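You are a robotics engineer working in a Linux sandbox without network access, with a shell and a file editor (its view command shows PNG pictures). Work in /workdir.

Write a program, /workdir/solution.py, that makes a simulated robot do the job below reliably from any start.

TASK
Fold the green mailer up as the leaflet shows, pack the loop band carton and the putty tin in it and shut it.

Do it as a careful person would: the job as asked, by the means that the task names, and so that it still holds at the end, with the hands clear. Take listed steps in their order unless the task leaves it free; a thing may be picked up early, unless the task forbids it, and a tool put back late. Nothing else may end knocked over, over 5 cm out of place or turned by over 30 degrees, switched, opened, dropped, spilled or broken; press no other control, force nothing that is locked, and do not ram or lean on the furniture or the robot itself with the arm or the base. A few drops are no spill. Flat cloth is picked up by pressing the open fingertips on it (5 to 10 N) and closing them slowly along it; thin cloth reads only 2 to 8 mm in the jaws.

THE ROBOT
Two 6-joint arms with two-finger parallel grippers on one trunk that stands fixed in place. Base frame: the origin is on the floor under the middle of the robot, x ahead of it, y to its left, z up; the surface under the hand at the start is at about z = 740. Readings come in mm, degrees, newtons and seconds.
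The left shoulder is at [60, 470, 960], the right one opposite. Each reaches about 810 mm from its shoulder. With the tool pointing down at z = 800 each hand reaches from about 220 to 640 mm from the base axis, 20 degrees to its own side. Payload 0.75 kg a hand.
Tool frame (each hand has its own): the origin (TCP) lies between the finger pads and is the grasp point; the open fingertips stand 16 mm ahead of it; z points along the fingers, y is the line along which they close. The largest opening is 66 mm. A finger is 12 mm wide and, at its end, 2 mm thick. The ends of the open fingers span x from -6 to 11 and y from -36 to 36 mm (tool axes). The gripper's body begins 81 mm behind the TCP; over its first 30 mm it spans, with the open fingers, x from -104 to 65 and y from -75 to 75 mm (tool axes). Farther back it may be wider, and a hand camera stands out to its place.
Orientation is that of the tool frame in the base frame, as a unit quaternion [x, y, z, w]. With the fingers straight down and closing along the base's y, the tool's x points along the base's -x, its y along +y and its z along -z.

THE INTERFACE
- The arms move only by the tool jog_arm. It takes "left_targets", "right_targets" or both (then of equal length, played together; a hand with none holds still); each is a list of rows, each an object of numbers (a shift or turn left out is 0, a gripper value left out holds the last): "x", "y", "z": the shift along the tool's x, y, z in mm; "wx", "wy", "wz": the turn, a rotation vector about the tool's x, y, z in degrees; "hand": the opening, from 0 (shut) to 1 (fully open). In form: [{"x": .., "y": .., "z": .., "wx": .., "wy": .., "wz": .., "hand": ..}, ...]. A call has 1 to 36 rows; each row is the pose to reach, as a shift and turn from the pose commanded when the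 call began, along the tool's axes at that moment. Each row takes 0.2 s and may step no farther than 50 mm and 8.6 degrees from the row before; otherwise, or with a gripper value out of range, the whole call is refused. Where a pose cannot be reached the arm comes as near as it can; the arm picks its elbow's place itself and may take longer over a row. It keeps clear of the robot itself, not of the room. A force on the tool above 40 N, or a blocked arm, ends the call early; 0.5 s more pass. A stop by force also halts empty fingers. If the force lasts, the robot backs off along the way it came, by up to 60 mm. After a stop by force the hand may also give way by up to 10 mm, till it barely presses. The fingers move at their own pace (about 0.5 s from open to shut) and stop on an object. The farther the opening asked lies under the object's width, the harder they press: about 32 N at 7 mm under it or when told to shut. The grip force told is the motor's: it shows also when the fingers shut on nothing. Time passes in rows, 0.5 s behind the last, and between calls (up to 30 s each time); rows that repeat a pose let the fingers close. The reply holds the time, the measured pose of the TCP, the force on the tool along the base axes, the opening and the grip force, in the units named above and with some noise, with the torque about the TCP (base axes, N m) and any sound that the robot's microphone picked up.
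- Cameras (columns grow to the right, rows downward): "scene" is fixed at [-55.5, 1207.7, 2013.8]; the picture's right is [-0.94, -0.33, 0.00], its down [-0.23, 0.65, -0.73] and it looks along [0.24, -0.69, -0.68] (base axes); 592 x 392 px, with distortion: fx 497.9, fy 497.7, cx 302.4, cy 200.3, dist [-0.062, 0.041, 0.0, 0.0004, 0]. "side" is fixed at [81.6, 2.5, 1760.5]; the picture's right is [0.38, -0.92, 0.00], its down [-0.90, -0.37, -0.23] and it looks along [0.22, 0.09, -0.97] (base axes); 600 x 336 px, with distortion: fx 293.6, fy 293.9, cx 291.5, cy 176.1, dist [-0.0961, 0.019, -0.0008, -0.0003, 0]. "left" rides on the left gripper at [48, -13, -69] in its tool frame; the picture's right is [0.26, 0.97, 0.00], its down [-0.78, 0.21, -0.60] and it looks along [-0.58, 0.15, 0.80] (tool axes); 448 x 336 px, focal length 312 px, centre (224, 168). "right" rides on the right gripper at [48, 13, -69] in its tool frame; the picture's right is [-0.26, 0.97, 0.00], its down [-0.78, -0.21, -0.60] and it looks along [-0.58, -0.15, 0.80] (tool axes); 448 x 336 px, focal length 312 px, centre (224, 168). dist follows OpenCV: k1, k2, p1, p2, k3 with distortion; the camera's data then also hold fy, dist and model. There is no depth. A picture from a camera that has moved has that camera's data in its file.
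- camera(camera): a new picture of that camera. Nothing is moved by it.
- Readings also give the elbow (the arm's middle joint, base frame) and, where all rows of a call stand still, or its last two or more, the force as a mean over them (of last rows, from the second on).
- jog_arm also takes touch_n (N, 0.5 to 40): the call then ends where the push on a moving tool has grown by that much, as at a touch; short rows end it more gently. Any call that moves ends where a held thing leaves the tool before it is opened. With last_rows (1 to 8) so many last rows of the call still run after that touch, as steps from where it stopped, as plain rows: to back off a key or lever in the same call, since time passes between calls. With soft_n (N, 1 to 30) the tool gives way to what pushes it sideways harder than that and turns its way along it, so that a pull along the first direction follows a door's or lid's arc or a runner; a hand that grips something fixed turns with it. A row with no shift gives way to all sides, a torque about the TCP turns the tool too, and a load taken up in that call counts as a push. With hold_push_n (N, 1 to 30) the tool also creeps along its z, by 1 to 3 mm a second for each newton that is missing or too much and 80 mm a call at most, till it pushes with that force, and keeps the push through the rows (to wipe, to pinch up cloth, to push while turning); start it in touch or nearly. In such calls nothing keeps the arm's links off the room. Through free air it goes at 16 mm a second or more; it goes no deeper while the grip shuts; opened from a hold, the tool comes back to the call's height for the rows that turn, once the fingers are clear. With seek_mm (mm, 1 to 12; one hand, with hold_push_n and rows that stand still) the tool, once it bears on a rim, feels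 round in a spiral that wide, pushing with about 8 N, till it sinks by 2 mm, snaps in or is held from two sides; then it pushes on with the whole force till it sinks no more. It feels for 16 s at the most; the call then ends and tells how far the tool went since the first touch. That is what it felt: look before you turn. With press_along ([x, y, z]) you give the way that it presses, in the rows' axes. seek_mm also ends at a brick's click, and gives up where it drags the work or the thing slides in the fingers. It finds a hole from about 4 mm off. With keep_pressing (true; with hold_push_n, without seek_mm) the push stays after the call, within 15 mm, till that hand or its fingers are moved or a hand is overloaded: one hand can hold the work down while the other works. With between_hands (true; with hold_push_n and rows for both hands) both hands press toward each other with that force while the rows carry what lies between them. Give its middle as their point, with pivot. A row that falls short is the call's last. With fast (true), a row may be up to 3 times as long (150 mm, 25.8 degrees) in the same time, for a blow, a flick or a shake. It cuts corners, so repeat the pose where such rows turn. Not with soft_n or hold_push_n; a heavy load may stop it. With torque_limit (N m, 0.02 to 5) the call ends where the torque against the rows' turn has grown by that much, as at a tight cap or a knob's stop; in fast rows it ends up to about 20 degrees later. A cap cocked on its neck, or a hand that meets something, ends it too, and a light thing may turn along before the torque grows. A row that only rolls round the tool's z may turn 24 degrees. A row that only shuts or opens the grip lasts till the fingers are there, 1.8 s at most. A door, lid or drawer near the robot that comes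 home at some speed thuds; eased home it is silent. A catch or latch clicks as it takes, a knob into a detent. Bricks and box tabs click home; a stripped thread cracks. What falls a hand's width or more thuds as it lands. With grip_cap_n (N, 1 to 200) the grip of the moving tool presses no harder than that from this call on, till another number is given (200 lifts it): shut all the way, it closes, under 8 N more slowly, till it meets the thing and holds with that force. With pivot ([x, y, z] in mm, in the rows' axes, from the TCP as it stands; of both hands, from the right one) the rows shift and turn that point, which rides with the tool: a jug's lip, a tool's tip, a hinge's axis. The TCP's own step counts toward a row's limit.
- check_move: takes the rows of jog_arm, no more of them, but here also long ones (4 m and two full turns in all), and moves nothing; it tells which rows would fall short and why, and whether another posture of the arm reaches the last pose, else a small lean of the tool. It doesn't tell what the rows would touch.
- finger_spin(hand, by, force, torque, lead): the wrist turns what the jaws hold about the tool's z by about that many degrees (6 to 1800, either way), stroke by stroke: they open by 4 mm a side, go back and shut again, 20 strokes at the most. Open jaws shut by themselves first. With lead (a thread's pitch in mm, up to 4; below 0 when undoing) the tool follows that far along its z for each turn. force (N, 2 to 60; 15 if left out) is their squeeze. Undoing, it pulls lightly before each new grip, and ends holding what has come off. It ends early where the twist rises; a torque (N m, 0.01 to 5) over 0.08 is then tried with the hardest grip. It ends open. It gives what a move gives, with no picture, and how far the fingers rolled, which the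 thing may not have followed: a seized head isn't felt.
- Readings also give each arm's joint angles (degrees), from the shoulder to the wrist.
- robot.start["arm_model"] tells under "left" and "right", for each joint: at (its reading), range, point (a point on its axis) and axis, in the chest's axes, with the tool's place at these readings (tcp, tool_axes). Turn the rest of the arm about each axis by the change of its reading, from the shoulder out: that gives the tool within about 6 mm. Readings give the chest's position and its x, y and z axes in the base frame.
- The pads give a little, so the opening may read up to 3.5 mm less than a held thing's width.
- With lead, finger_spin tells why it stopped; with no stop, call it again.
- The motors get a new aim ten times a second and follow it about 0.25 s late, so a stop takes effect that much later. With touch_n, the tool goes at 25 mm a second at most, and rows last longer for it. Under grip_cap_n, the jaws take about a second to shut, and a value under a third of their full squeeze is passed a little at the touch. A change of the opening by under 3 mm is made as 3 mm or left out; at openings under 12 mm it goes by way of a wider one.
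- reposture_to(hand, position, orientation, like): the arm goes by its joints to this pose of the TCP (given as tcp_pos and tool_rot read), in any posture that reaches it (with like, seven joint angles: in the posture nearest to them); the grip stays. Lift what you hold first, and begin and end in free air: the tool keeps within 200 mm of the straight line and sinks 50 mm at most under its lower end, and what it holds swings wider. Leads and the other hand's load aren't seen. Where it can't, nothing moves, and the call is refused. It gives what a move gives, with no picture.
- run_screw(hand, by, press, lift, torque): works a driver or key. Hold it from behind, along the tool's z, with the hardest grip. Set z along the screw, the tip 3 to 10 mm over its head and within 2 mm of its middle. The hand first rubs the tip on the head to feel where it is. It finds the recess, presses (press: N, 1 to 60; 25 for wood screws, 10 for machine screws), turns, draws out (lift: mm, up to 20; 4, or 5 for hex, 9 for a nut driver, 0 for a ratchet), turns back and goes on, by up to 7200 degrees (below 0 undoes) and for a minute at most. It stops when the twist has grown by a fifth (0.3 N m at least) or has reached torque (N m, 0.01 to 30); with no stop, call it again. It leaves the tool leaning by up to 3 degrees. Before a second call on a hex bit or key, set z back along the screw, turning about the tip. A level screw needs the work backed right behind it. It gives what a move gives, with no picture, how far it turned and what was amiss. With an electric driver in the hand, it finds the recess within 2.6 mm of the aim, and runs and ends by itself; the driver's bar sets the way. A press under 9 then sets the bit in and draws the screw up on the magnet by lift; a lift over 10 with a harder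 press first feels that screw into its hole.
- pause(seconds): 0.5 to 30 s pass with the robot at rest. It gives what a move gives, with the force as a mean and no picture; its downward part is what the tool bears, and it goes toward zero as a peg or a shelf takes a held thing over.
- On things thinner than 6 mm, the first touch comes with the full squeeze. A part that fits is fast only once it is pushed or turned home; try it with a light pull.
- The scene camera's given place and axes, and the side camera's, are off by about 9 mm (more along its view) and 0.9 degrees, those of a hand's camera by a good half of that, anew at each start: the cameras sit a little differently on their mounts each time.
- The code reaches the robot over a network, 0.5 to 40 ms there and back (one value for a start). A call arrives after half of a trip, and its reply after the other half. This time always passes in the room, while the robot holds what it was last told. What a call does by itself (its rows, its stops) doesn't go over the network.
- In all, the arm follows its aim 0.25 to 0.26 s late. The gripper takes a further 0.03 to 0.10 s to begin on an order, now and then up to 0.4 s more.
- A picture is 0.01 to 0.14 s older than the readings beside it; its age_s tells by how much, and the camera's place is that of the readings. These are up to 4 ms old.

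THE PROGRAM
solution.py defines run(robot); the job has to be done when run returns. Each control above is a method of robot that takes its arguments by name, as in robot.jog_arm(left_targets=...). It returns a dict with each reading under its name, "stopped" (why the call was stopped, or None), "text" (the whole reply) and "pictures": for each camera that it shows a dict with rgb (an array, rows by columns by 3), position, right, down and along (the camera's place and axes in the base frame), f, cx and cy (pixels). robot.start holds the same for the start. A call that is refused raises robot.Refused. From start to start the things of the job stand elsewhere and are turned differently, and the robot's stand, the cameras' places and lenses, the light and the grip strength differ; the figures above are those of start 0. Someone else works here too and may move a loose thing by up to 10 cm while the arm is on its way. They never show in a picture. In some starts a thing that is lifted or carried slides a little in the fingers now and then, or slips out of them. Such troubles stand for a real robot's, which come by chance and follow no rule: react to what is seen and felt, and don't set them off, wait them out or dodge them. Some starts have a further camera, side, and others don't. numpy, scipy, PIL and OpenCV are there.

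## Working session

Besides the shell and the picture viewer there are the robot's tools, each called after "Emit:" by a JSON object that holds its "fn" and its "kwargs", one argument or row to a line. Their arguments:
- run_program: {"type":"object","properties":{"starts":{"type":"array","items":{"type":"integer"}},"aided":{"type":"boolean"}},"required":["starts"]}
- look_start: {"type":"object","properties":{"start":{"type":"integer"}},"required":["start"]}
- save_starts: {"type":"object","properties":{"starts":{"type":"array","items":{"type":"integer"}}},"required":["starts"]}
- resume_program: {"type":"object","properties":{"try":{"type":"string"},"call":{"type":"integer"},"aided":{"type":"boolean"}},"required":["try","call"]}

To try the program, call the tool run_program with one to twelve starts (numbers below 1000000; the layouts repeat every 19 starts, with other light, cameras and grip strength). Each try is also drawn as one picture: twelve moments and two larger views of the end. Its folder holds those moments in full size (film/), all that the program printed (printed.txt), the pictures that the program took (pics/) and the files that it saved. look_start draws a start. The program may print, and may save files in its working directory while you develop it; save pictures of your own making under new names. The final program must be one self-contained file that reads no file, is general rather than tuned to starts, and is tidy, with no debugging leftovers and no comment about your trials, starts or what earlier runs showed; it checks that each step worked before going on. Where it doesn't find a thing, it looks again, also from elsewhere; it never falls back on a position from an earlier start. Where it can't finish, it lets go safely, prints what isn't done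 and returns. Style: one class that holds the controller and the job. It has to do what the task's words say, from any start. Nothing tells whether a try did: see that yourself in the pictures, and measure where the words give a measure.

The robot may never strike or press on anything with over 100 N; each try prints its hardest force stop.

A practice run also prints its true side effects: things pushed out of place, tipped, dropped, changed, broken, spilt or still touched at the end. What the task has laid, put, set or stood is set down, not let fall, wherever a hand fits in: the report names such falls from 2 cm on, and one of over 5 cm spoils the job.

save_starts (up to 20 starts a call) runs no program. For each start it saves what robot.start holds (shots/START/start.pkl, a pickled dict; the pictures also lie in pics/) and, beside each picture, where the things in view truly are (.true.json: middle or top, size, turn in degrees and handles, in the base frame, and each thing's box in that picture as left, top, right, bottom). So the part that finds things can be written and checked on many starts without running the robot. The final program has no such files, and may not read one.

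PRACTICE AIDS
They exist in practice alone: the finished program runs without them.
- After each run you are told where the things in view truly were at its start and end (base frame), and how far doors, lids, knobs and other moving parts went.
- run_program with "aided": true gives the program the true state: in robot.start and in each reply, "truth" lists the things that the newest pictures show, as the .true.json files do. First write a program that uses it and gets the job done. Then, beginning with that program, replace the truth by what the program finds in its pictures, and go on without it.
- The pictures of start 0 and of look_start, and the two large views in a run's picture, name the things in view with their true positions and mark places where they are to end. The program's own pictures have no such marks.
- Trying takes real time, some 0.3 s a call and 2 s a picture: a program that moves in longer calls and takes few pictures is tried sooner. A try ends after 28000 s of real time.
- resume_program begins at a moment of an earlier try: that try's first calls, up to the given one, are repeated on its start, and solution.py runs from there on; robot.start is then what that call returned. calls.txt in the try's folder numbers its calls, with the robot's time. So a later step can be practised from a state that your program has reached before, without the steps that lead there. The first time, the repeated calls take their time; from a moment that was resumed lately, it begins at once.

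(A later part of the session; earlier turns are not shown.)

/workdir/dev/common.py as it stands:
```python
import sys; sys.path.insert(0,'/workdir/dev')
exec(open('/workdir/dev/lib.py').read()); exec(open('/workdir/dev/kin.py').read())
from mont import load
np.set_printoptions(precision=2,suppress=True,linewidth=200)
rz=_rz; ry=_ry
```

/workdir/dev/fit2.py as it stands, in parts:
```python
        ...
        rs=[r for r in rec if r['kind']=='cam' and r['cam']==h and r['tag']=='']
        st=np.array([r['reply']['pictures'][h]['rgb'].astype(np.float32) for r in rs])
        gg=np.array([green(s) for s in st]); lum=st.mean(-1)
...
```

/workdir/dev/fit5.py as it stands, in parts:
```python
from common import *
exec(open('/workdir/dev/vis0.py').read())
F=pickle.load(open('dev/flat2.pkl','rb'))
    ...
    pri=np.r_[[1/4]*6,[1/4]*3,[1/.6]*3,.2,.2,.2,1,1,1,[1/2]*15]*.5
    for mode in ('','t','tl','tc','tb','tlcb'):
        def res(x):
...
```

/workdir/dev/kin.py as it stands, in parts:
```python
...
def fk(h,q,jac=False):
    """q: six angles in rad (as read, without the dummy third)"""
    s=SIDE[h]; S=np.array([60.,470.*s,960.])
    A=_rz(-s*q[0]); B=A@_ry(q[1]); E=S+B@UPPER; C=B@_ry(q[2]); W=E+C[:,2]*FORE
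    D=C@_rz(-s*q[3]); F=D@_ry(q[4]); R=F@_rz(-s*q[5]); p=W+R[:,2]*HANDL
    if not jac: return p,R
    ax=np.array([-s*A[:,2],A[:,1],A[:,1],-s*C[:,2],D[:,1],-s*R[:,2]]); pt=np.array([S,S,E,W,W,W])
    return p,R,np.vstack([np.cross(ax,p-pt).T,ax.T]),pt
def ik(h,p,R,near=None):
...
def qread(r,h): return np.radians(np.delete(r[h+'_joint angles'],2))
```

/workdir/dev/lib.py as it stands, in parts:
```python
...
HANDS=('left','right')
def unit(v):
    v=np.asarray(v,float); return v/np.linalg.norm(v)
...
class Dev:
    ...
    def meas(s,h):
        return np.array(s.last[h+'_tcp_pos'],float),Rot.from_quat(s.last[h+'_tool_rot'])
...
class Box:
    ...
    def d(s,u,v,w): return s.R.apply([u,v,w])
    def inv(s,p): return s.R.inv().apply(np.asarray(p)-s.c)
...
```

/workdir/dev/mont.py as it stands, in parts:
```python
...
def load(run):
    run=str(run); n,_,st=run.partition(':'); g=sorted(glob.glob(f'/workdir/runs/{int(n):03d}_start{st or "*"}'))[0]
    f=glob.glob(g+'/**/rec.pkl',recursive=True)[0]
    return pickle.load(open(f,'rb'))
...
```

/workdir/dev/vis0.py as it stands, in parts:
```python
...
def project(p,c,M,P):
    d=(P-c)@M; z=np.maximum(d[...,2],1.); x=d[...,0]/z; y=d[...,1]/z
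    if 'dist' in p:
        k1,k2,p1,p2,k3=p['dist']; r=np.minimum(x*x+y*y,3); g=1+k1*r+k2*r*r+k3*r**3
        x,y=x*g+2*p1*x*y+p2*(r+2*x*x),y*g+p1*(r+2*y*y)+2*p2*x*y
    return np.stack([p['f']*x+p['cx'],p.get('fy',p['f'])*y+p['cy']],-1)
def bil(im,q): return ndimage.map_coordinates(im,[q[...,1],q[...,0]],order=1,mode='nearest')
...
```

Emit:
{"fn": "run_program", "kwargs": {
  "starts": [16,9],
  "aided": true
}}

```text
start 16: the program ran to its end; ended at 188 s after 129 calls; force stops 0; side effects: none; picture: runs/011_start16/film.png
truly, at the start (base frame, mm): green mailer middle [311.0, -11.0, 741.0], turned -88.0 degrees; loop band carton middle [234.0, 358.0, 749.0], turned -5.0 degrees; green mailer inside top [315.0, -11.0, 743.0], turned -88.0 degrees; putty tin middle [430.0, -255.0, 749.0], turned 87.0 degrees; green mailer right outer wall middle [314.0, -141.0, 741.0], turned to 0.0 degrees (shut 90.0, open 0.0); green mailer right back ear middle [406.0, -131.0, 741.0], turned to 0.0 degrees (shut 90.0, open 0.0); green mailer right wall top middle [315.0, -176.0, 741.0], turned to 0.0 degrees (shut 90.0, open 0.0); green mailer back wall middle [404.0, -8.0, 741.0], turned to -0.0 degrees (shut 90.0, open 0.0); green mailer right inner wall middle [316.0, -210.0, 741.0], turned to 0.0 degrees (shut 90.0, open 0.0); green mailer right front ear middle [222.0, -136.0, 741.0], turned to -0.0 degrees (shut 90.0, open 0.0); green mailer front wall middle [218.0, -13.0, 741.0], turned to 0.0 degrees (shut 90.0, open 0.0); green mailer left outer wall middle [307.0, 119.0, 741.0], turned to 0.0 degrees (shut 90.0, open 0.0); green mailer left wall top middle [306.0, 154.0, 741.0], turned to 0.0 degrees (shut 90.0, open 0.0); green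 mailer left back ear middle [399.0, 114.0, 741.0], turned to 0.0 degrees (shut 90.0, open 0.0); green mailer left inner wall middle [305.0, 188.0, 741.0], turned to 0.0 degrees (shut 90.0, open 0.0); green mailer right lid wing middle [499.0, -116.0, 741.0], turned to 0.0 degrees (shut 90.0, open 0.0)
truly, at the end (base frame, mm): green mailer middle [311.0, -11.0, 741.0], turned -88.0 degrees; loop band carton middle [234.0, 358.0, 749.0], turned -5.0 degrees; green mailer inside top [315.0, -11.0, 743.0], turned -88.0 degrees; putty tin middle [430.0, -255.0, 749.0], turned 87.0 degrees; thumb nut middle [400.0, 425.0, 747.0], turned 180.0 degrees; thumb nut middle [460.0, 425.0, 747.0], turned 180.0 degrees; green mailer left inner wall middle [305.0, 188.0, 741.0], turned to 0.0 degrees (shut 90.0, open 0.0); thumb nut middle [400.0, 485.0, 747.0], turned 180.0 degrees; green mailer right inner wall middle [316.0, -210.0, 741.0], turned to 0.0 degrees (shut 90.0, open 0.0); thumb nut middle [460.0, 485.0, 747.0], turned 180.0 degrees; green mailer left wall top middle [306.0, 154.0, 741.0], turned to 0.0 degrees (shut 90.0, open 0.0); green mailer right back ear middle [406.0, -131.0, 741.0], turned to 0.0 degrees (shut 90.0, open 0.0); green mailer right wall top middle [315.0, -176.0, 741.0], turned to 0.0 degrees (shut 90.0, open 0.0); green mailer left back ear middle [399.0, 114.0, 741.0], turned to 0.0 degrees (shut 90.0, open 0.0); green mailer right lid wing middle [499.0, -116.0, 741.0], turned to 0.0 degrees (shut 90.0, open 0.0); green mailer left outer wall middle [307.0, 119.0, 741.0], turned to 0.0 degrees (shut 90.0, open 0.0)
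truly, parts that move: green mailer right outer wall turns from 90 (shut) to 0 (open) degrees: 0 at the start, 0 to 0 on the way, 0 at the end; green mailer right back ear turns from 90 (shut) to 0 (open) degrees: 0 at the start, 0 to 0 on the way, 0 at the end; green mailer right wall top turns from 90 (shut) to 0 (open) degrees: 0 at the start, 0 to 0 on the way, 0 at the end; green mailer back wall turns from 90 (shut) to 0 (open) degrees: -0 at the start, -0 to -0 on the way, -0 at the end; green mailer right inner wall turns from 90 (shut) to 0 (open) degrees: 0 at the start, 0 to 0 on the way, 0 at the end; green mailer right front ear turns from 90 (shut) to 0 (open) degrees: -0 at the start, -0 to -0 on the way, -0 at the end; green mailer front wall turns from 90 (shut) to 0 (open) degrees: 0 at the start, 0 to 0 on the way, 0 at the end; green mailer left outer wall turns from 90 (shut) to 0 (open) degrees: 0 at the start, 0 to 0 on the way, 0 at the end

start 9: the program ran to its end; ended at 189 s after 129 calls; force stops 0; side effects: none; picture: runs/011_start9/film.png
truly, at the start (base frame, mm): green mailer middle [272.0, -114.0, 741.0], turned -96.0 degrees; loop band carton middle [332.0, 306.0, 749.0], turned -82.0 degrees; green mailer inside top [276.0, -114.0, 743.0], turned -96.0 degrees; putty tin middle [398.0, -368.0, 749.0], turned -52.0 degrees; green mailer right lid wing middle [445.0, -243.0, 741.0], turned to 0.0 degrees (shut 90.0, open 0.0); green mailer right back ear middle [351.0, -245.0, 741.0], turned to 0.0 degrees (shut 90.0, open 0.0); green mailer lid middle [456.0, -133.0, 741.0], turned to -0.0 degrees (shut 90.0, open 0.0); green mailer back wall middle [365.0, -123.0, 741.0], turned to -0.0 degrees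 (shut 90.0, open 0.0); green mailer left outer wall middle [286.0, 16.0, 741.0], turned to 0.0 degrees (shut 90.0, open 0.0); green mailer left wall top middle [289.0, 50.0, 741.0], turned to 0.0 degrees (shut 90.0, open 0.0); green mailer tuck flap middle [543.0, -142.0, 741.0], turned to -0.0 degrees (shut 90.0, open 0.0); green mailer left inner wall middle [293.0, 84.0, 741.0], turned to 0.0 degrees (shut 90.0, open 0.0); green mailer right outer wall middle [259.0, -243.0, 741.0], turned to 0.0 degrees (shut 90.0, open 0.0); green mailer right wall top middle [255.0, -278.0, 741.0], turned to 0.0 degrees (shut 90.0, open 0.0); green mailer right inner wall middle [252.0, -312.0, 741.0], turned to 0.0 degrees (shut 90.0, open 0.0); green mailer left front ear middle [194.0, 17.0, 741.0], turned to -0.0 degrees (shut 90.0, open 0.0)
truly, at the end (base frame, mm): green mailer middle [272.0, -114.0, 741.0], turned -96.0 degrees; loop band carton middle [332.0, 306.0, 749.0], turned -82.0 degrees; green mailer inside top [276.0, -114.0, 743.0], turned -96.0 degrees; putty tin middle [398.0, -368.0, 749.0], turned -52.0 degrees; thumb nut middle [400.0, 325.0, 747.0], turned 180.0 degrees; thumb nut middle [460.0, 325.0, 747.0], turned 180.0 degrees; thumb nut middle [400.0, 385.0, 747.0], turned 180.0 degrees; green mailer right lid wing middle [445.0, -243.0, 741.0], turned to 0.0 degrees (shut 90.0, open 0.0); thumb nut middle [460.0, 385.0, 747.0], turned 180.0 degrees; green mailer right back ear middle [351.0, -245.0, 741.0], turned to 0.0 degrees (shut 90.0, open 0.0); cover rail middle [430.0, 454.0, 744.0], turned 0.0 degrees; green mailer lid middle [456.0, -133.0, 741.0], turned to -0.0 degrees (shut 90.0, open 0.0); cover rail middle [430.0, 510.0, 744.0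], turned 0.0 degrees; green mailer tuck flap middle [543.0, -142.0, 741.0], turned to -0.0 degrees (shut 90.0, open 0.0); green mailer right wall top middle [255.0, -278.0, 741.0], turned to 0.0 degrees (shut 90.0, open 0.0); green mailer right inner wall middle [252.0, -312.0, 741.0], turned to 0.0 degrees (shut 90.0, open 0.0)
truly, parts that move: green mailer right lid wing turns from 90 (shut) to 0 (open) degrees: 0 at the start, 0 to 0 on the way, 0 at the end; green mailer right back ear turns from 90 (shut) to 0 (open) degrees: 0 at the start, 0 to 0 on the way, 0 at the end; green mailer lid turns from 90 (shut) to 0 (open) degrees: -0 at the start, -0 to -0 on the way, -0 at the end; green mailer back wall turns from 90 (shut) to 0 (open) degrees: -0 at the start, -0 to -0 on the way, -0 at the end; green mailer left outer wall turns from 90 (shut) to 0 (open) degrees: 0 at the start, 0 to 0 on the way, 0 at the end; green mailer left wall top turns from 90 (shut) to 0 (open) degrees: 0 at the start, 0 to 0 on the way, 0 at the end; green mailer tuck flap turns from 90 (shut) to 0 (open) degrees: -0 at the start, -0 to -0 on the way, -0 at the end; green mailer left inner wall turns from 90 (shut) to 0 (open) degrees: 0 at the start, 0 to 0 on the way, 0 at the end
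```

```bash
cd /workdir && cat > dev/fit7.py <<'E'
from common import *
def grav(h,q):
    p,R,J,pt=fk(h,q,True); S,E,W=pt[0],pt[2],pt[3]; t=np.zeros(6)
    for m,c,n in ((0.8,(S+E)/2,2),(0.75,(E+W)/2,3),(0.9,W+R@[-15,0,75],6)):
        for j in range(n): t[j]+=J[3:,j]@np.cross((c-pt[j])/1000,[0,0,-9.81*m])
    return t
def qm(r,h):
    return ik(h,r[h+'_tcp_pos'],Rot.from_quat(r[h+'_tool_rot']).as_matrix(),qread(r,h))
for run in ('11:16','11:9'):
  rec=load(run)
  if run=='11:16':
    print(rec[0]['reply']['text'][:300])
    for r in rec[2:38:2]: print(np.degrees(r['q']['left']-qm(r['reply'],'left')),np.degrees(r['q']['left']-rec[2]['q']['left'])[0].round(2),r['reply']['left_ft_force'])
    for r in rec[-5:]: print(r['kind'],r['reply']['left_tcp_pos'],r['reply']['right_tcp_pos'],r['reply']['t'])
    print(rec[-5]['cmd'])
  for h in HANDS:
    A=[r for r in rec if r.get('tag',[0])[0]=='a']; Bq=[r for r in rec if r.get('tag',[0])[0]=='b']
    la=np.array([np.degrees(r['q'][h]-qm(r['reply'],h)) for r in A]); lb=np.array([np.degrees(r['q'][h]-qm(r['reply'],h)) for r in Bq])
    sg=np.array([r['tag'][1] for r in A]); G=np.array([grav(h,r['q'][h]) for r in A])
    fr=(la-lb)/2*sg; mid=(la+lb)/2
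    print(run,h,'fr',fr.mean(0),'sd',fr.std(0),'mid',mid.mean(0),mid.std(0))
    for j in range(6):
        X=np.c_[np.ones(len(G)),G[:,j]]; c=np.linalg.lstsq(X,mid[:,j],rcond=None)[0]; X2=np.c_[np.ones(len(G)),np.abs(G[:,j])]; c2=np.linalg.lstsq(X2,fr[:,j],rcond=None)[0]
        print('   j',j,'mid=',c,'res %.3f'%np.std(mid[:,j]-X@c),' fr=',c2,'res %.3f'%np.std(fr[:,j]-X2@c2),'G',G[:,j].min().round(2),G[:,j].max().round(2))
E
python3 dev/fit7.py
```

```text
t: 1.5
left_tcp_pos: [338.1, 259.8, 892.0]
left_tool_rot: [0.256, 0.967, 0.005, -0.011]
left_ft_force: [8.7, -7.0, -2.2]
left_wrist_torque: [0.13, 0.23, 0.07]
left_gripper_width: 65.9
left_finger_force: 0.1
left_joint angles: [37.1, 7.6, 0.0, 114.2, 0.0, 59.7, 7.3]
left_elbow: [139.1, 411.0, 1250.0]
[ 0.06  0.26 -0.16  0.29  0.11 -0.03] 0.0 [1.3, -0.7, 3.5]
[-0.23 -0.32 -0.54 -0.06 -0.2  -0.29] -0.3 [-0.7, 0.8, 1.1]
[-0.25 -0.65 -0.78  0.01 -0.28 -0.03] -0.6 [-4.9, 3.6, -0.5]
[-0.02 -1.01 -0.62 -0.19 -0.37 -0.11] -0.9 [-3.1, 2.7, -3.5]
[-0.12 -1.1  -0.81 -0.15  0.15 -0.05] -1.2 [2.4, -3.1, -4.7]
[-0.11 -1.26 -0.74 -0.25 -0.11  0.07] -1.5 [1.3, -2.2, -5.9]
[-0.33 -1.54 -0.57  0.02 -0.36 -0.35] -1.8 [1.2, -0.6, -6.2]
[-0.35 -1.06 -0.79  0.01 -0.11 -0.56] -2.1 [2.8, -3.4, -4.1]
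[-0.35 -1.16 -0.93 -0.23 -0.17 -0.12] -2.4 [-0.6, -1.5, -5.5]
[-0.09 -1.27 -0.9  -0.38 -0.16 -0.16] -2.7 [0.8, -0.6, -5.4]
[-0.08 -1.31 -0.89 -0.31 -0.29 -0.13] -3.0 [0.4, 0.0, -5.6]
[-0.07 -1.21 -0.92 -0.04 -0.09  0.07] -3.3 [1.7, -0.8, -5.4]
[-0.03 -1.46 -0.65 -0.34 -0.39  0.1 ] -3.6 [1.2, -1.2, -3.8]
[-0.07 -0.69 -0.11  0.37  0.05 -0.46] -3.0 [6.4, -2.9, 1.5]
[ 0.2  -0.11 -0.05 -0.07 -0.04 -0.02] -2.4 [1.9, -0.6, 2.6]
[ 0.14  0.07 -0.44  0.07  0.52  0.16] -1.8 [1.0, -0.1, 2.9]
[ 0.27 -0.09 -0.21 -0.02  0.38  0.34] -1.2 [1.8, -1.7, 1.9]
[-0.02  0.   -0.26  0.19  0.25 -0.18] -0.6 [0.3, -0.1, 3.3]
move [404.2, 313.9, 852.4] [454.6, -311.3, 848.7] 185.6
rep [403.7, 314.8, 850.4] [454.2, -311.3, 848.5] 186.3
rep [402.6, 316.6, 850.2] [454.1, -311.3, 848.3] 187.0
rep [402.6, 316.6, 850.2] [453.0, -311.6, 847.6] 187.8
rep [402.6, 316.6, 850.3] [452.1, -311.9, 847.5] 188.5
{'left': (array([406.29, 315.23, 853.58]), array([-0.5 ,  0.86, -0.01,  0.1 ])), 'right': (array([ 456.26, -310.96,  851.9 ]), array([-0.68,  0.72,  0.11,  0.09]))}
11:16 left fr [0.11 0.63 0.39 0.09 0.18 0.15] sd [0.09 0.12 0.13 0.14 0.11 0.17] mid [-0.04 -0.74 -0.67  0.03  0.22  0.01] [0.09 0.17 0.13 0.15 0.15 0.17]
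   j 0 mid= [-0.04  0.  ] res 0.093  fr= [0.11 0.  ] res 0.086 G 0.0 0.0
   j 1 mid= [ 0.11 -0.14] res 0.096  fr= [0.2  0.07] res 0.098 G 3.22 7.37
   j 2 mid= [ 0.   -0.21] res 0.124  fr= [ 0.73 -0.11] res 0.130 G 2.6 3.53
   j 3 mid= [ 0.04 -0.54] res 0.111  fr= [0.05 0.27] res 0.137 G -0.32 0.31
   j 4 mid= [ 0.2 -0.4] res 0.120  fr= [ 0.19 -0.03] res 0.110 G -0.42 0.44
   j 5 mid= [ 0.   -0.23] res 0.173  fr= [0.14 0.13] res 0.170 G -0.09 0.09
11:16 right fr [0.13 0.67 0.3  0.17 0.13 0.13] sd [0.09 0.14 0.15 0.12 0.13 0.18] mid [-0.07 -0.79 -0.61  0.1   0.13 -0.03] [0.11 0.18 0.13 0.12 0.11 0.16]
   j 0 mid= [-0.07  0.  ] res 0.112  fr= [0.13 0.  ] res 0.087 G 0.0 0.0
   j 1 mid= [-0.04 -0.13] res 0.100  fr= [0.05 0.11] res 0.071 G 3.89 8.19
   j 2 mid= [ 0.15 -0.23] res 0.115  fr= [ 0.6  -0.09] res 0.146 G 2.83 3.56
   j 3 mid= [ 0.08 -0.08] res 0.123  fr= [0.12 0.3 ] res 0.116 G -0.39 0.16
   j 4 mid= [ 0.13 -0.34] res 0.093  fr= [ 0.19 -0.4 ] res 0.126 G -0.45 0.33
   j 5 mid= [-0.07  1.51] res 0.144  fr= [ 0.19 -1.5 ] res 0.169 G -0.06 0.09
11:9 left fr [0.09 0.69 0.35 0.11 0.26 0.07] sd [0.09 0.12 0.15 0.19 0.14 0.2 ] mid [-0.06 -0.76 -0.69  0.04  0.23  0.03] [0.12 0.17 0.16 0.14 0.13 0.18]
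   j 0 mid= [-0.06  0.  ] res 0.116  fr= [0.09 0.  ] res 0.090 G 0.0 0.0
   j 1 mid= [ 0.   -0.13] res 0.112  fr= [0.51 0.03] res 0.114 G 3.22 7.37
   j 2 mid= [-0.88  0.06] res 0.161  fr= [ 0.91 -0.18] res 0.148 G 2.6 3.53
   j 3 mid= [ 0.04 -0.37] res 0.116  fr= [-0.01  0.66] res 0.176 G -0.32 0.31
   j 4 mid= [ 0.22 -0.31] res 0.109  fr= [ 0.32 -0.31] res 0.131 G -0.42 0.44
   j 5 mid= [0.03 0.61] res 0.181  fr= [ 0.08 -0.31] res 0.202 G -0.09 0.09
11:9 right fr [0.15 0.69 0.27 0.15 0.2  0.18] sd [0.07 0.11 0.13 0.14 0.17 0.13] mid [-0.09 -0.84 -0.56  0.04  0.14 -0.01] [0.1  0.2  0.17 0.17 0.15 0.2 ]
   j 0 mid= [-0.09  0.  ] res 0.096  fr= [0.15 0.  ] res 0.074 G 0.0 0.0
   j 1 mid= [ 0.09 -0.16] res 0.091  fr= [0.29 0.07] res 0.071 G 3.89 8.19
   j 2 mid= [-0.37 -0.06] res 0.174  fr= [ 0.54 -0.08] res 0.129 G 2.83 3.56
   j 3 mid= [-0.04 -0.51] res 0.156  fr= [0.13 0.1 ] res 0.142 G -0.39 0.16
   j 4 mid= [ 0.14 -0.29] res 0.139  fr= [ 0.24 -0.26] res 0.162 G -0.45 0.33
   j 5 mid= [-0.03  0.59] res 0.202  fr= [0.14 0.87] res 0.127 G -0.06 0.09
```

```bash
cd /workdir
python3 - <<'E'
exec(open('/workdir/dev/common.py').read())
rec=load('10:16')
print([(r['n'],r['cam'],r['state'][r['cam']+'_gripper_width']) for r in rec if r['kind']=='cam' and r['tag']=='grip'])
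print([(r['n'],r['cam']) for r in rec if r['kind']=='cam' and r['tag']!='grip'][:30])
E
python3 dev/mont.py 10:16 5 11 13 15 s=1.6 c=2
```

```text
[(82, 'left', 50.0), (84, 'left', 33.0), (86, 'left', 16.0), (88, 'left', 0.0), (90, 'left', 65.7), (169, 'right', 50.0), (171, 'right', 33.0), (173, 'right', 17.0), (175, 'right', 0.0), (177, 'right', 65.9)]
[(2, 'scene'), (3, 'side'), (5, 'left'), (7, 'left'), (9, 'left'), (11, 'left'), (13, 'left'), (15, 'left'), (17, 'left'), (19, 'left'), (21, 'left'), (23, 'left'), (25, 'left'), (27, 'left'), (29, 'left'), (31, 'left'), (33, 'left'), (35, 'left'), (37, 'left'), (39, 'left'), (41, 'left'), (43, 'left'), (45, 'left'), (47, 'left'), (49, 'left'), (51, 'left'), (53, 'left'), (55, 'left'), (57, 'left'), (59, 'left')]
(1076, 1434, 3)
```

View /workdir/dev/a.png

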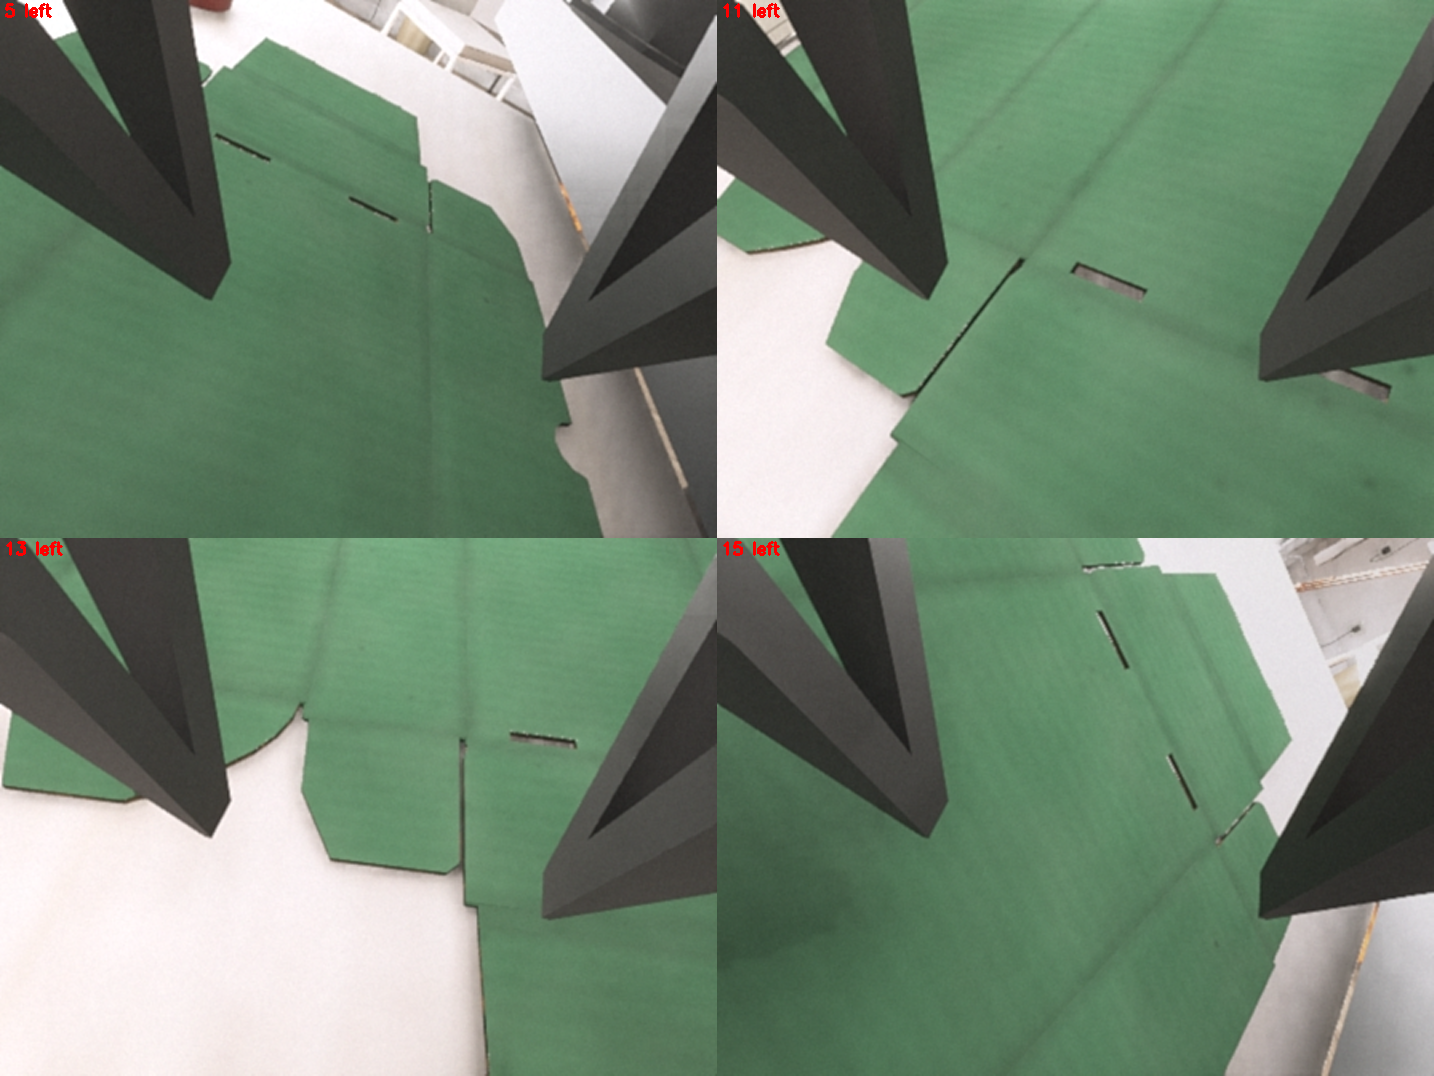

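```bash
cd /workdir && sed -e "s/for mode in ('','t','tl','tc','tb','tlcb'):/for mode in ('t',):/" dev/fit5.py > dev/fit8.py && cat >> dev/fit8.py <<'E'
        J=r.jac; print('   sd mount',(np.sqrt(np.diag(np.linalg.inv(J.T@J)))*0.5)[6:12], 'nominal',mc,Rot.from_matrix(mM).as_rotvec(degrees=True))
        OUT[run,h]=(mc+x[6:9],Rot.from_rotvec(x[9:12],degrees=True).as_matrix()@mM,x[:18])
pickle.dump(OUT,open('dev/mounts.pkl','wb'))
E
sed -i 's/^D=\[\]/D=[]; OUT={}/' dev/fit8.py && time python3 dev/fit8.py && cat > dev/fing1.py <<'E'
from common import *
exec(open('/workdir/dev/vis0.py').read())
OUT=pickle.load(open('dev/mounts.pkl','rb')); rows=[]
for (run,h),(c,M,x) in OUT.items():
    rec=load(run); P=[r['reply']['pictures'][h] for r in rec if r['kind']=='cam' and r['cam']==h and r['tag']=='']
    im=np.percentile([p['rgb'][...,1] for p in P],85,axis=0).astype(np.float32); row=[]
    for y in (-33,33):
        X,Z=np.meshgrid(np.arange(-25,25,.125),np.arange(-20,22,.125)); q=project(P[0],c,M,np.stack([X,np.full_like(X,y),Z],-1))
        o=cv2.cvtColor(np.clip(bil(im,q)*1.5,0,255).astype(np.uint8),cv2.COLOR_GRAY2BGR)
        for t in range(-20,25,10): cv2.line(o,(int((t+25)*8),0),(int((t+25)*8),400),(0,0,255) if t==0 else (0,160,0))
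        for t in (-14,-4,6,16): cv2.line(o,(0,int((t+20)*8)),(400,int((t+20)*8)),(0,0,255) if t==16 else (0,160,0))
        cv2.putText(o,f'{run} {h} y{y}',(4,16),0,.55,(0,255,255),2); row.append(o)
    rows.append(np.hstack(row))
cv2.imwrite('dev/a.png',np.vstack([np.hstack(rows[:2]),np.hstack(rows[2:])]))
E
python3 dev/fing1.py
```

```text
10:16 left 29 t rms 0.28 dq [ 1.7  0.2  0.  -4.1 -1.2  1.7] mnt [ 6.5  2.9 -1.   0.3  0.1 -0.1] B [-0.3  1.4 -0.3 -0.1  0.3 -0. ]
   sd mount [0.13 0.57 0.12 0.02 0.02 0.59] nominal [ 48.42 -12.56 -69.21] [-31.21 -24.06  72.42]
10:16 right 35 t rms 0.84 dq [-0.9 -1.6  1.   3.5 -1.7 -0.5] mnt [-3.1 -3.5  3.2 -0.1 -0.2  0. ] B [ 2.8  1.2  5.1  0.3 -0.7  0.7]
   sd mount [0.12 0.47 0.1  0.01 0.02 0.59] nominal [ 48.38  12.95 -69.73] [-25.68 -33.46 100.85]
10:3 left 34 t rms 0.48 dq [-0.4  0.5 -0.3  1.7 -1.2 -1.1] mnt [ 2.9  5.   1.9 -0.2  0.1 -0.1] B [ 1.7 -1.6 -3.5  0.4  0.3 -0.3]
   sd mount [0.1  0.53 0.09 0.01 0.01 0.59] nominal [ 48.28 -12.95 -69.08] [-31.2  -23.97  72.34]
10:3 right 36 t rms 0.38 dq [ 0.  -0.2 -0.4  1.5 -1.3  1.9] mnt [-2.2  5.8  6.2  0.1 -0.2 -0.1] B [ 2.6  1.2  0.2 -0.4 -0.2  0.7]
   sd mount [0.2  0.48 0.11 0.01 0.02 0.59] nominal [ 48.18  12.23 -70.08] [-25.72 -33.38 100.8 ]
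real	0m7.559s
user	0m7.717s
sys	0m0.325s
```

View /workdir/dev/a.png

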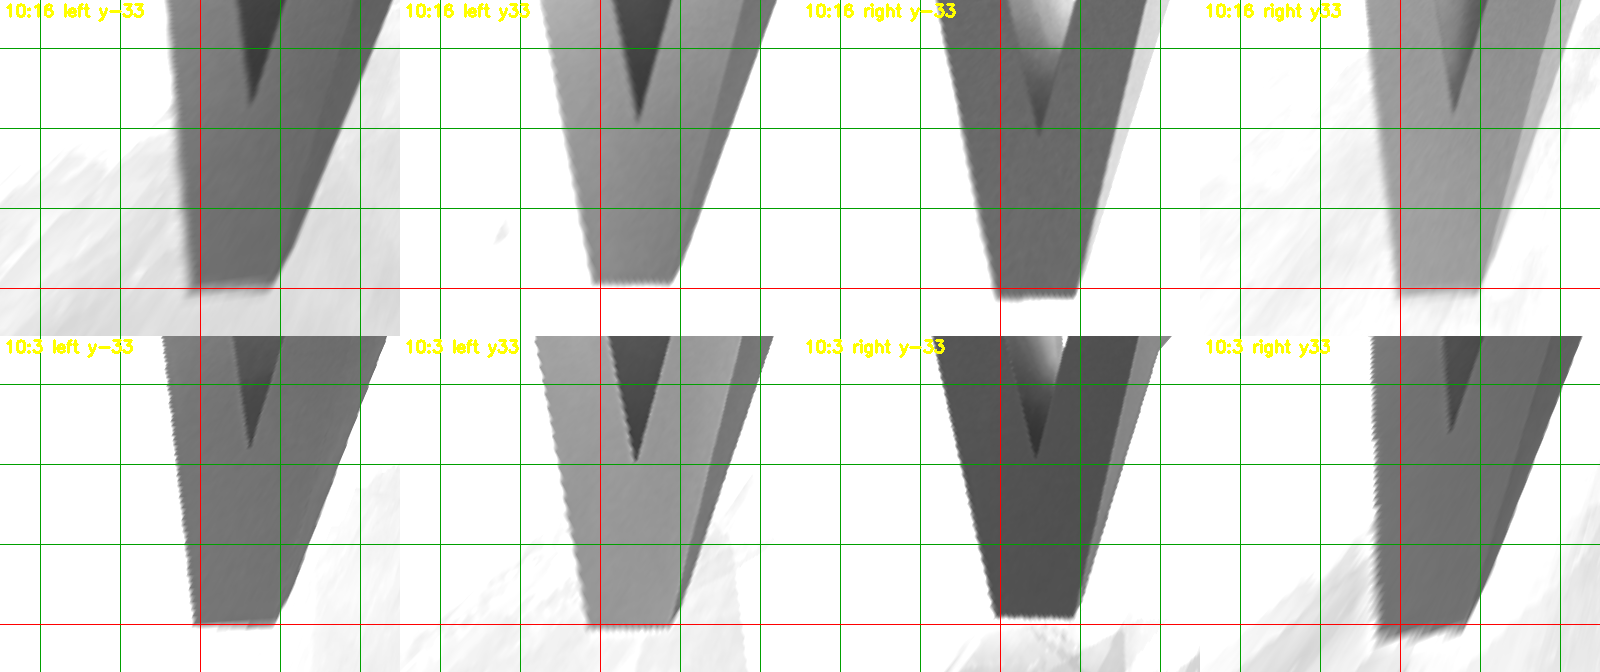

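```bash
cd /workdir && python3 - <<'E'
import pickle,numpy as np,cv2
ims=[]
for k in range(0,18,2):
    s=pickle.load(open(f'shots/{k}/start.pkl','rb'))['pictures']
    a=cv2.resize(s['side']['rgb'],(300,168),interpolation=cv2.INTER_AREA); b=cv2.resize(s['left']['rgb'][::-1,::-1],(224,168),interpolation=cv2.INTER_AREA)
    im=np.hstack([a,b])[:,:,::-1].copy(); cv2.putText(im,str(k),(4,16),0,.6,(0,0,255),2); ims.append(im)
cv2.imwrite('dev/a.png',np.vstack([np.hstack(ims[i:i+3]) for i in (0,3,6)]))
E
```

```text
(no output)
```

View /workdir/dev/a.png

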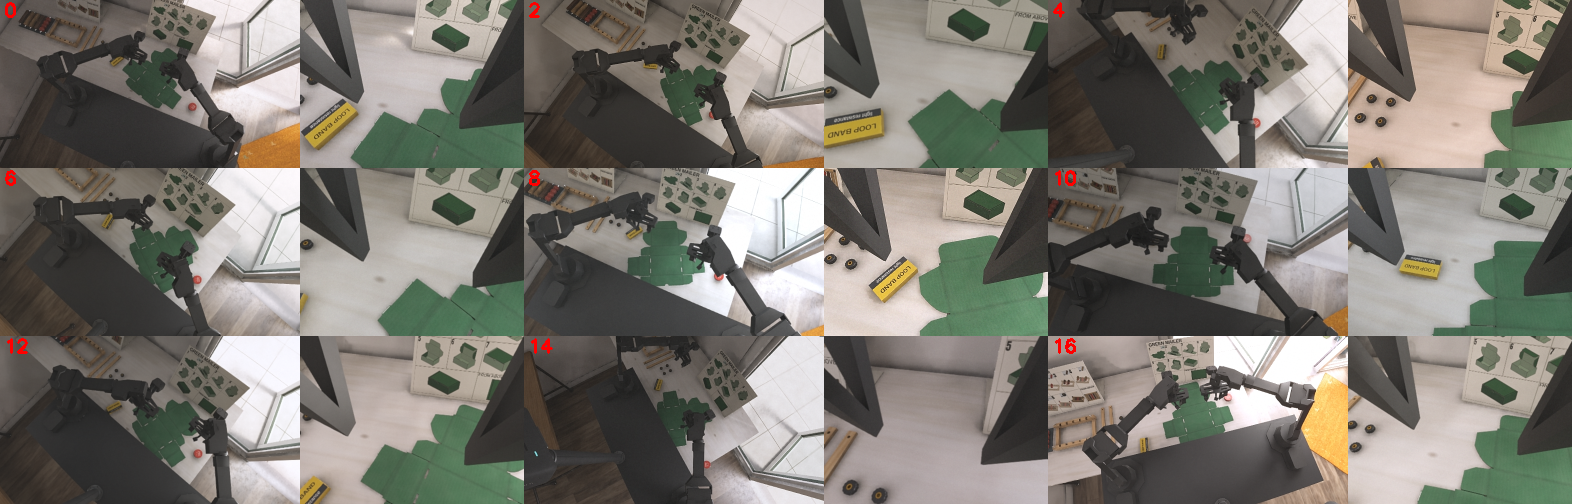

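```bash
cd /workdir && cat > dev/fit9.py <<'E'
from common import *
from scipy.optimize import least_squares
def grav(h,q):
    p,R,J,pt=fk(h,q,True); S,E,W=pt[0],pt[2],pt[3]; t=np.zeros(6)
    for m,c,n in ((0.8,(S+E)/2,2),(0.75,(E+W)/2,3),(0.9,W+R@[-15,0,75],6)):
        for j in range(n): t[j]+=J[3:,j]@np.cross((c-pt[j])/1000,[0,0,-9.81*m])
    return t
def qm(r,h): return ik(h,r[h+'_tcp_pos'],Rot.from_quat(r[h+'_tool_rot']).as_matrix(),qread(r,h))
for run in ('11:16','11:9'):
  rec=load(run)
  for h in HANDS:
    A=[r for r in rec if 'tag' in r]; D=[]
    for a,b in zip(A[::2],A[1::2]):
        q=a['q'][h]; J=fk(h,q,True)[2].copy(); J[:3]/=1000
        dl=np.degrees(qm(b['reply'],h)-qm(a['reply'],h)); dF=np.subtract(a['reply'][h+'_mean force'],b['reply'][h+'_mean force']); dT=np.subtract(a['reply'][h+'_wrist_torque'],b['reply'][h+'_wrist_torque'])
        D.append((J,dl,dF,dT))
    for name,f in (('pinv3',lambda J,t:np.linalg.pinv(J[:3].T)@t),('full',lambda J,t:np.linalg.solve(J.T,t)[:3]),('first3',lambda J,t:np.linalg.solve(J[:3,:3].T,t[:3]))):
        r=least_squares(lambda k:np.concatenate([f(J,k*dl)-dF for J,dl,dF,dT in D]),np.ones(6)); print(run,h,name,r.x,'res',r.fun.std().round(2),'of',np.std([d[2] for d in D]).round(2))
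    T=np.array([J.T@np.r_[dF,dT] for J,dl,dF,dT in D]); L=np.array([d[1] for d in D]); print('   direct',(T*L).sum(0)/(L*L).sum(0),[np.corrcoef(T[:,j],L[:,j])[0,1].round(2) for j in range(6)])
E
python3 dev/fit9.py | sed 's/np.float64//g'
```

```text
11:16 left pinv3 [-0.57 -2.92 -4.53 -1.23 -1.67  1.  ] res 4.27 of 8.71
11:16 left full [-0.63 -2.61 -2.75  0.78 -0.11  0.02] res 2.6 of 8.71
11:16 left first3 [-0.12 -2.31 -2.68  1.    1.    1.  ] res 4.33 of 8.71
   direct [-0.51 -1.87 -4.26 -0.31  0.05  0.01] [(-0.2), (-0.8), (-0.87), (-0.19), (0.01), (0.1)]
11:16 right pinv3 [-1.85 -2.92 -4.77 -0.98 -1.11  1.  ] res 3.54 of 8.03
11:16 right full [-0.78 -2.27 -2.92 -1.17  0.68  0.75] res 3.29 of 8.03
11:16 right first3 [-0.95 -2.21 -3.02  1.    1.    1.  ] res 3.59 of 8.03
   direct [-1.8  -1.94 -4.6  -0.22  0.03  0.03] [(-0.55), (-0.9), (-0.87), (-0.13), (-0.02), (0.06)]
11:9 left pinv3 [-0.42 -2.54 -3.88 -2.17 -1.62  1.  ] res 4.44 of 8.33
11:9 left full [-0.31 -2.39 -2.45  0.47 -0.12  0.14] res 2.86 of 8.33
11:9 left first3 [-0.22 -2.01 -2.26  1.    1.    1.  ] res 4.45 of 8.33
   direct [-0.59 -1.71 -3.76 -0.42 -0.58  0.  ] [(-0.13), (-0.83), (-0.82), (-0.33), (-0.15), (0.01)]
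11:9 right pinv3 [-2.03 -2.89 -5.12 -1.39 -2.27  1.  ] res 3.92 of 8.46
11:9 right full [-0.66 -2.68 -3.58 -0.18  0.3   0.34] res 2.78 of 8.46
11:9 right first3 [-0.95 -2.38 -3.33  1.    1.    1.  ] res 3.94 of 8.46
   direct [-1.63 -1.99 -4.76 -0.46 -1.5   0.11] [(-0.54), (-0.89), (-0.81), (-0.34), (-0.33), (0.47)]
```

```bash
cd /workdir && cat > dev/fing2.py <<'E'
from common import *
exec(open('/workdir/dev/vis0.py').read())
OUT=pickle.load(open('dev/mounts.pkl','rb')); D=[]
def edges(C,q,nn,rg):
    s=np.arange(-rg-3,rg+3.01,.5); pr=bil(C,q[:,None]+s[None,:,None]*nn[:,None])
    dr=pr[:,:-6]-pr[:,6:]; k=dr[:,3:-3].argmax(1)+3; sub=s[k+3]
    o=np.arange(-4,4.01,.5); pr=bil(C,q[:,None]+(sub[:,None]+o)[...,None]*nn[:,None]); hi=pr[:,:3].mean(1); lo=pr[:,-3:].mean(1)
    return sub-3.25+0.5*((pr[:,2:-2]-lo[:,None])/(hi-lo+1e-9)[:,None]).sum(1),hi-lo
for (run,h),(c,M,x) in OUT.items():
    rec=load(run); P=[r['reply']['pictures'][h] for r in rec if r['kind']=='cam' and r['cam']==h and r['tag']=='']
    C=np.percentile([p['rgb'].astype(np.float32)@[-.5,1,-.5] for p in P],85,axis=0); D.append((c,M,P[0],C))
def model(g):
    xa0,xa1,ya,xc0,t0,xc1,t1=g; P=[];T=[]
    for s in(-1,1):
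        for a,b in (((xa1,33+ya,-10),(xa0,33,16)),((xa0,33,16),(xc0,33,16)),((xc0,33+t0,16),(xc1,33+t1,-10))):
            a=np.array(a)*[1,s,1]; b=np.array(b)*[1,s,1]; t=np.linspace(.2,.8,8)[:,None]; P.append(a+t*(b-a)); T.append(np.tile(unit(b-a)*s,(8,1)))
    return np.vstack(P),np.vstack(T)
def cam(d,e): Rz=rz(np.radians(e[3])); return Rz@(d[0]+e[:3]),Rz@d[1]
x=np.r_[-1,-6,1,9.5,1,15,5,np.zeros(16)]; x0=x.copy()
for rg in (8,5,3,2):
    P,T=model(x[:7]); tg=[]
    for k,d in enumerate(D):
        c,M=cam(d,x[7+4*k:11+4*k]); q=project(d[2],c,M,P); t=project(d[2],c,M,P+T)-q; nn=np.c_[-t[:,1],t[:,0]]; nn/=np.linalg.norm(nn,axis=1)[:,None]
        mid=np.repeat(project(d[2],c,M,np.array([[4.3,-33,5],[4.3,33,5]])),24,0); nn*=np.sign(((mid-q)*nn).sum(1))[:,None]
        sub,con=edges(d[3],q,nn,rg); tg.append((q+sub[:,None]*nn,nn,con>12))
    def res(x):
        P=model(x[:7])[0]; return np.concatenate([((project(d[2],*cam(d,x[7+4*k:11+4*k]),P)-t)*n).sum(1)*w for k,(d,(t,n,w)) in enumerate(zip(D,tg))]+[(x-x0)*np.r_[[.05]*7,[1,1,1,.1]*4]])
    r=least_squares(res,x,loss='soft_l1',f_scale=.5); x=r.x
print(x[:7]); print(x[7:].reshape(4,4)); print(r.fun[:192].reshape(4,6,8).mean(2),r.fun[:192].std(),[t[2].mean() for t in tg])
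E
python3 dev/fing2.py
```

```text
[-1.05 -9.67  2.24  8.91  1.67 14.49 12.26]
[[ 0.07 -0.04  0.26 -0.09]
 [-0.63 -0.16 -1.06  0.02]
 [ 0.1   0.07 -0.4  -0.29]
 [ 0.27  0.32  0.36 -0.39]]
[[-0.03  0.01 -0.01 -0.12  0.07 -0.07]
 [-0.05  0.06 -0.03  0.03 -0.01  0.03]
 [ 0.11 -0.07  0.05 -0.01  0.03 -0.02]
 [ 0.06 -0.05  0.04  0.01 -0.01 -0.  ]] 0.08873577503139231 [np.float64(1.0), np.float64(1.0), np.float64(1.0), np.float64(1.0)]
```

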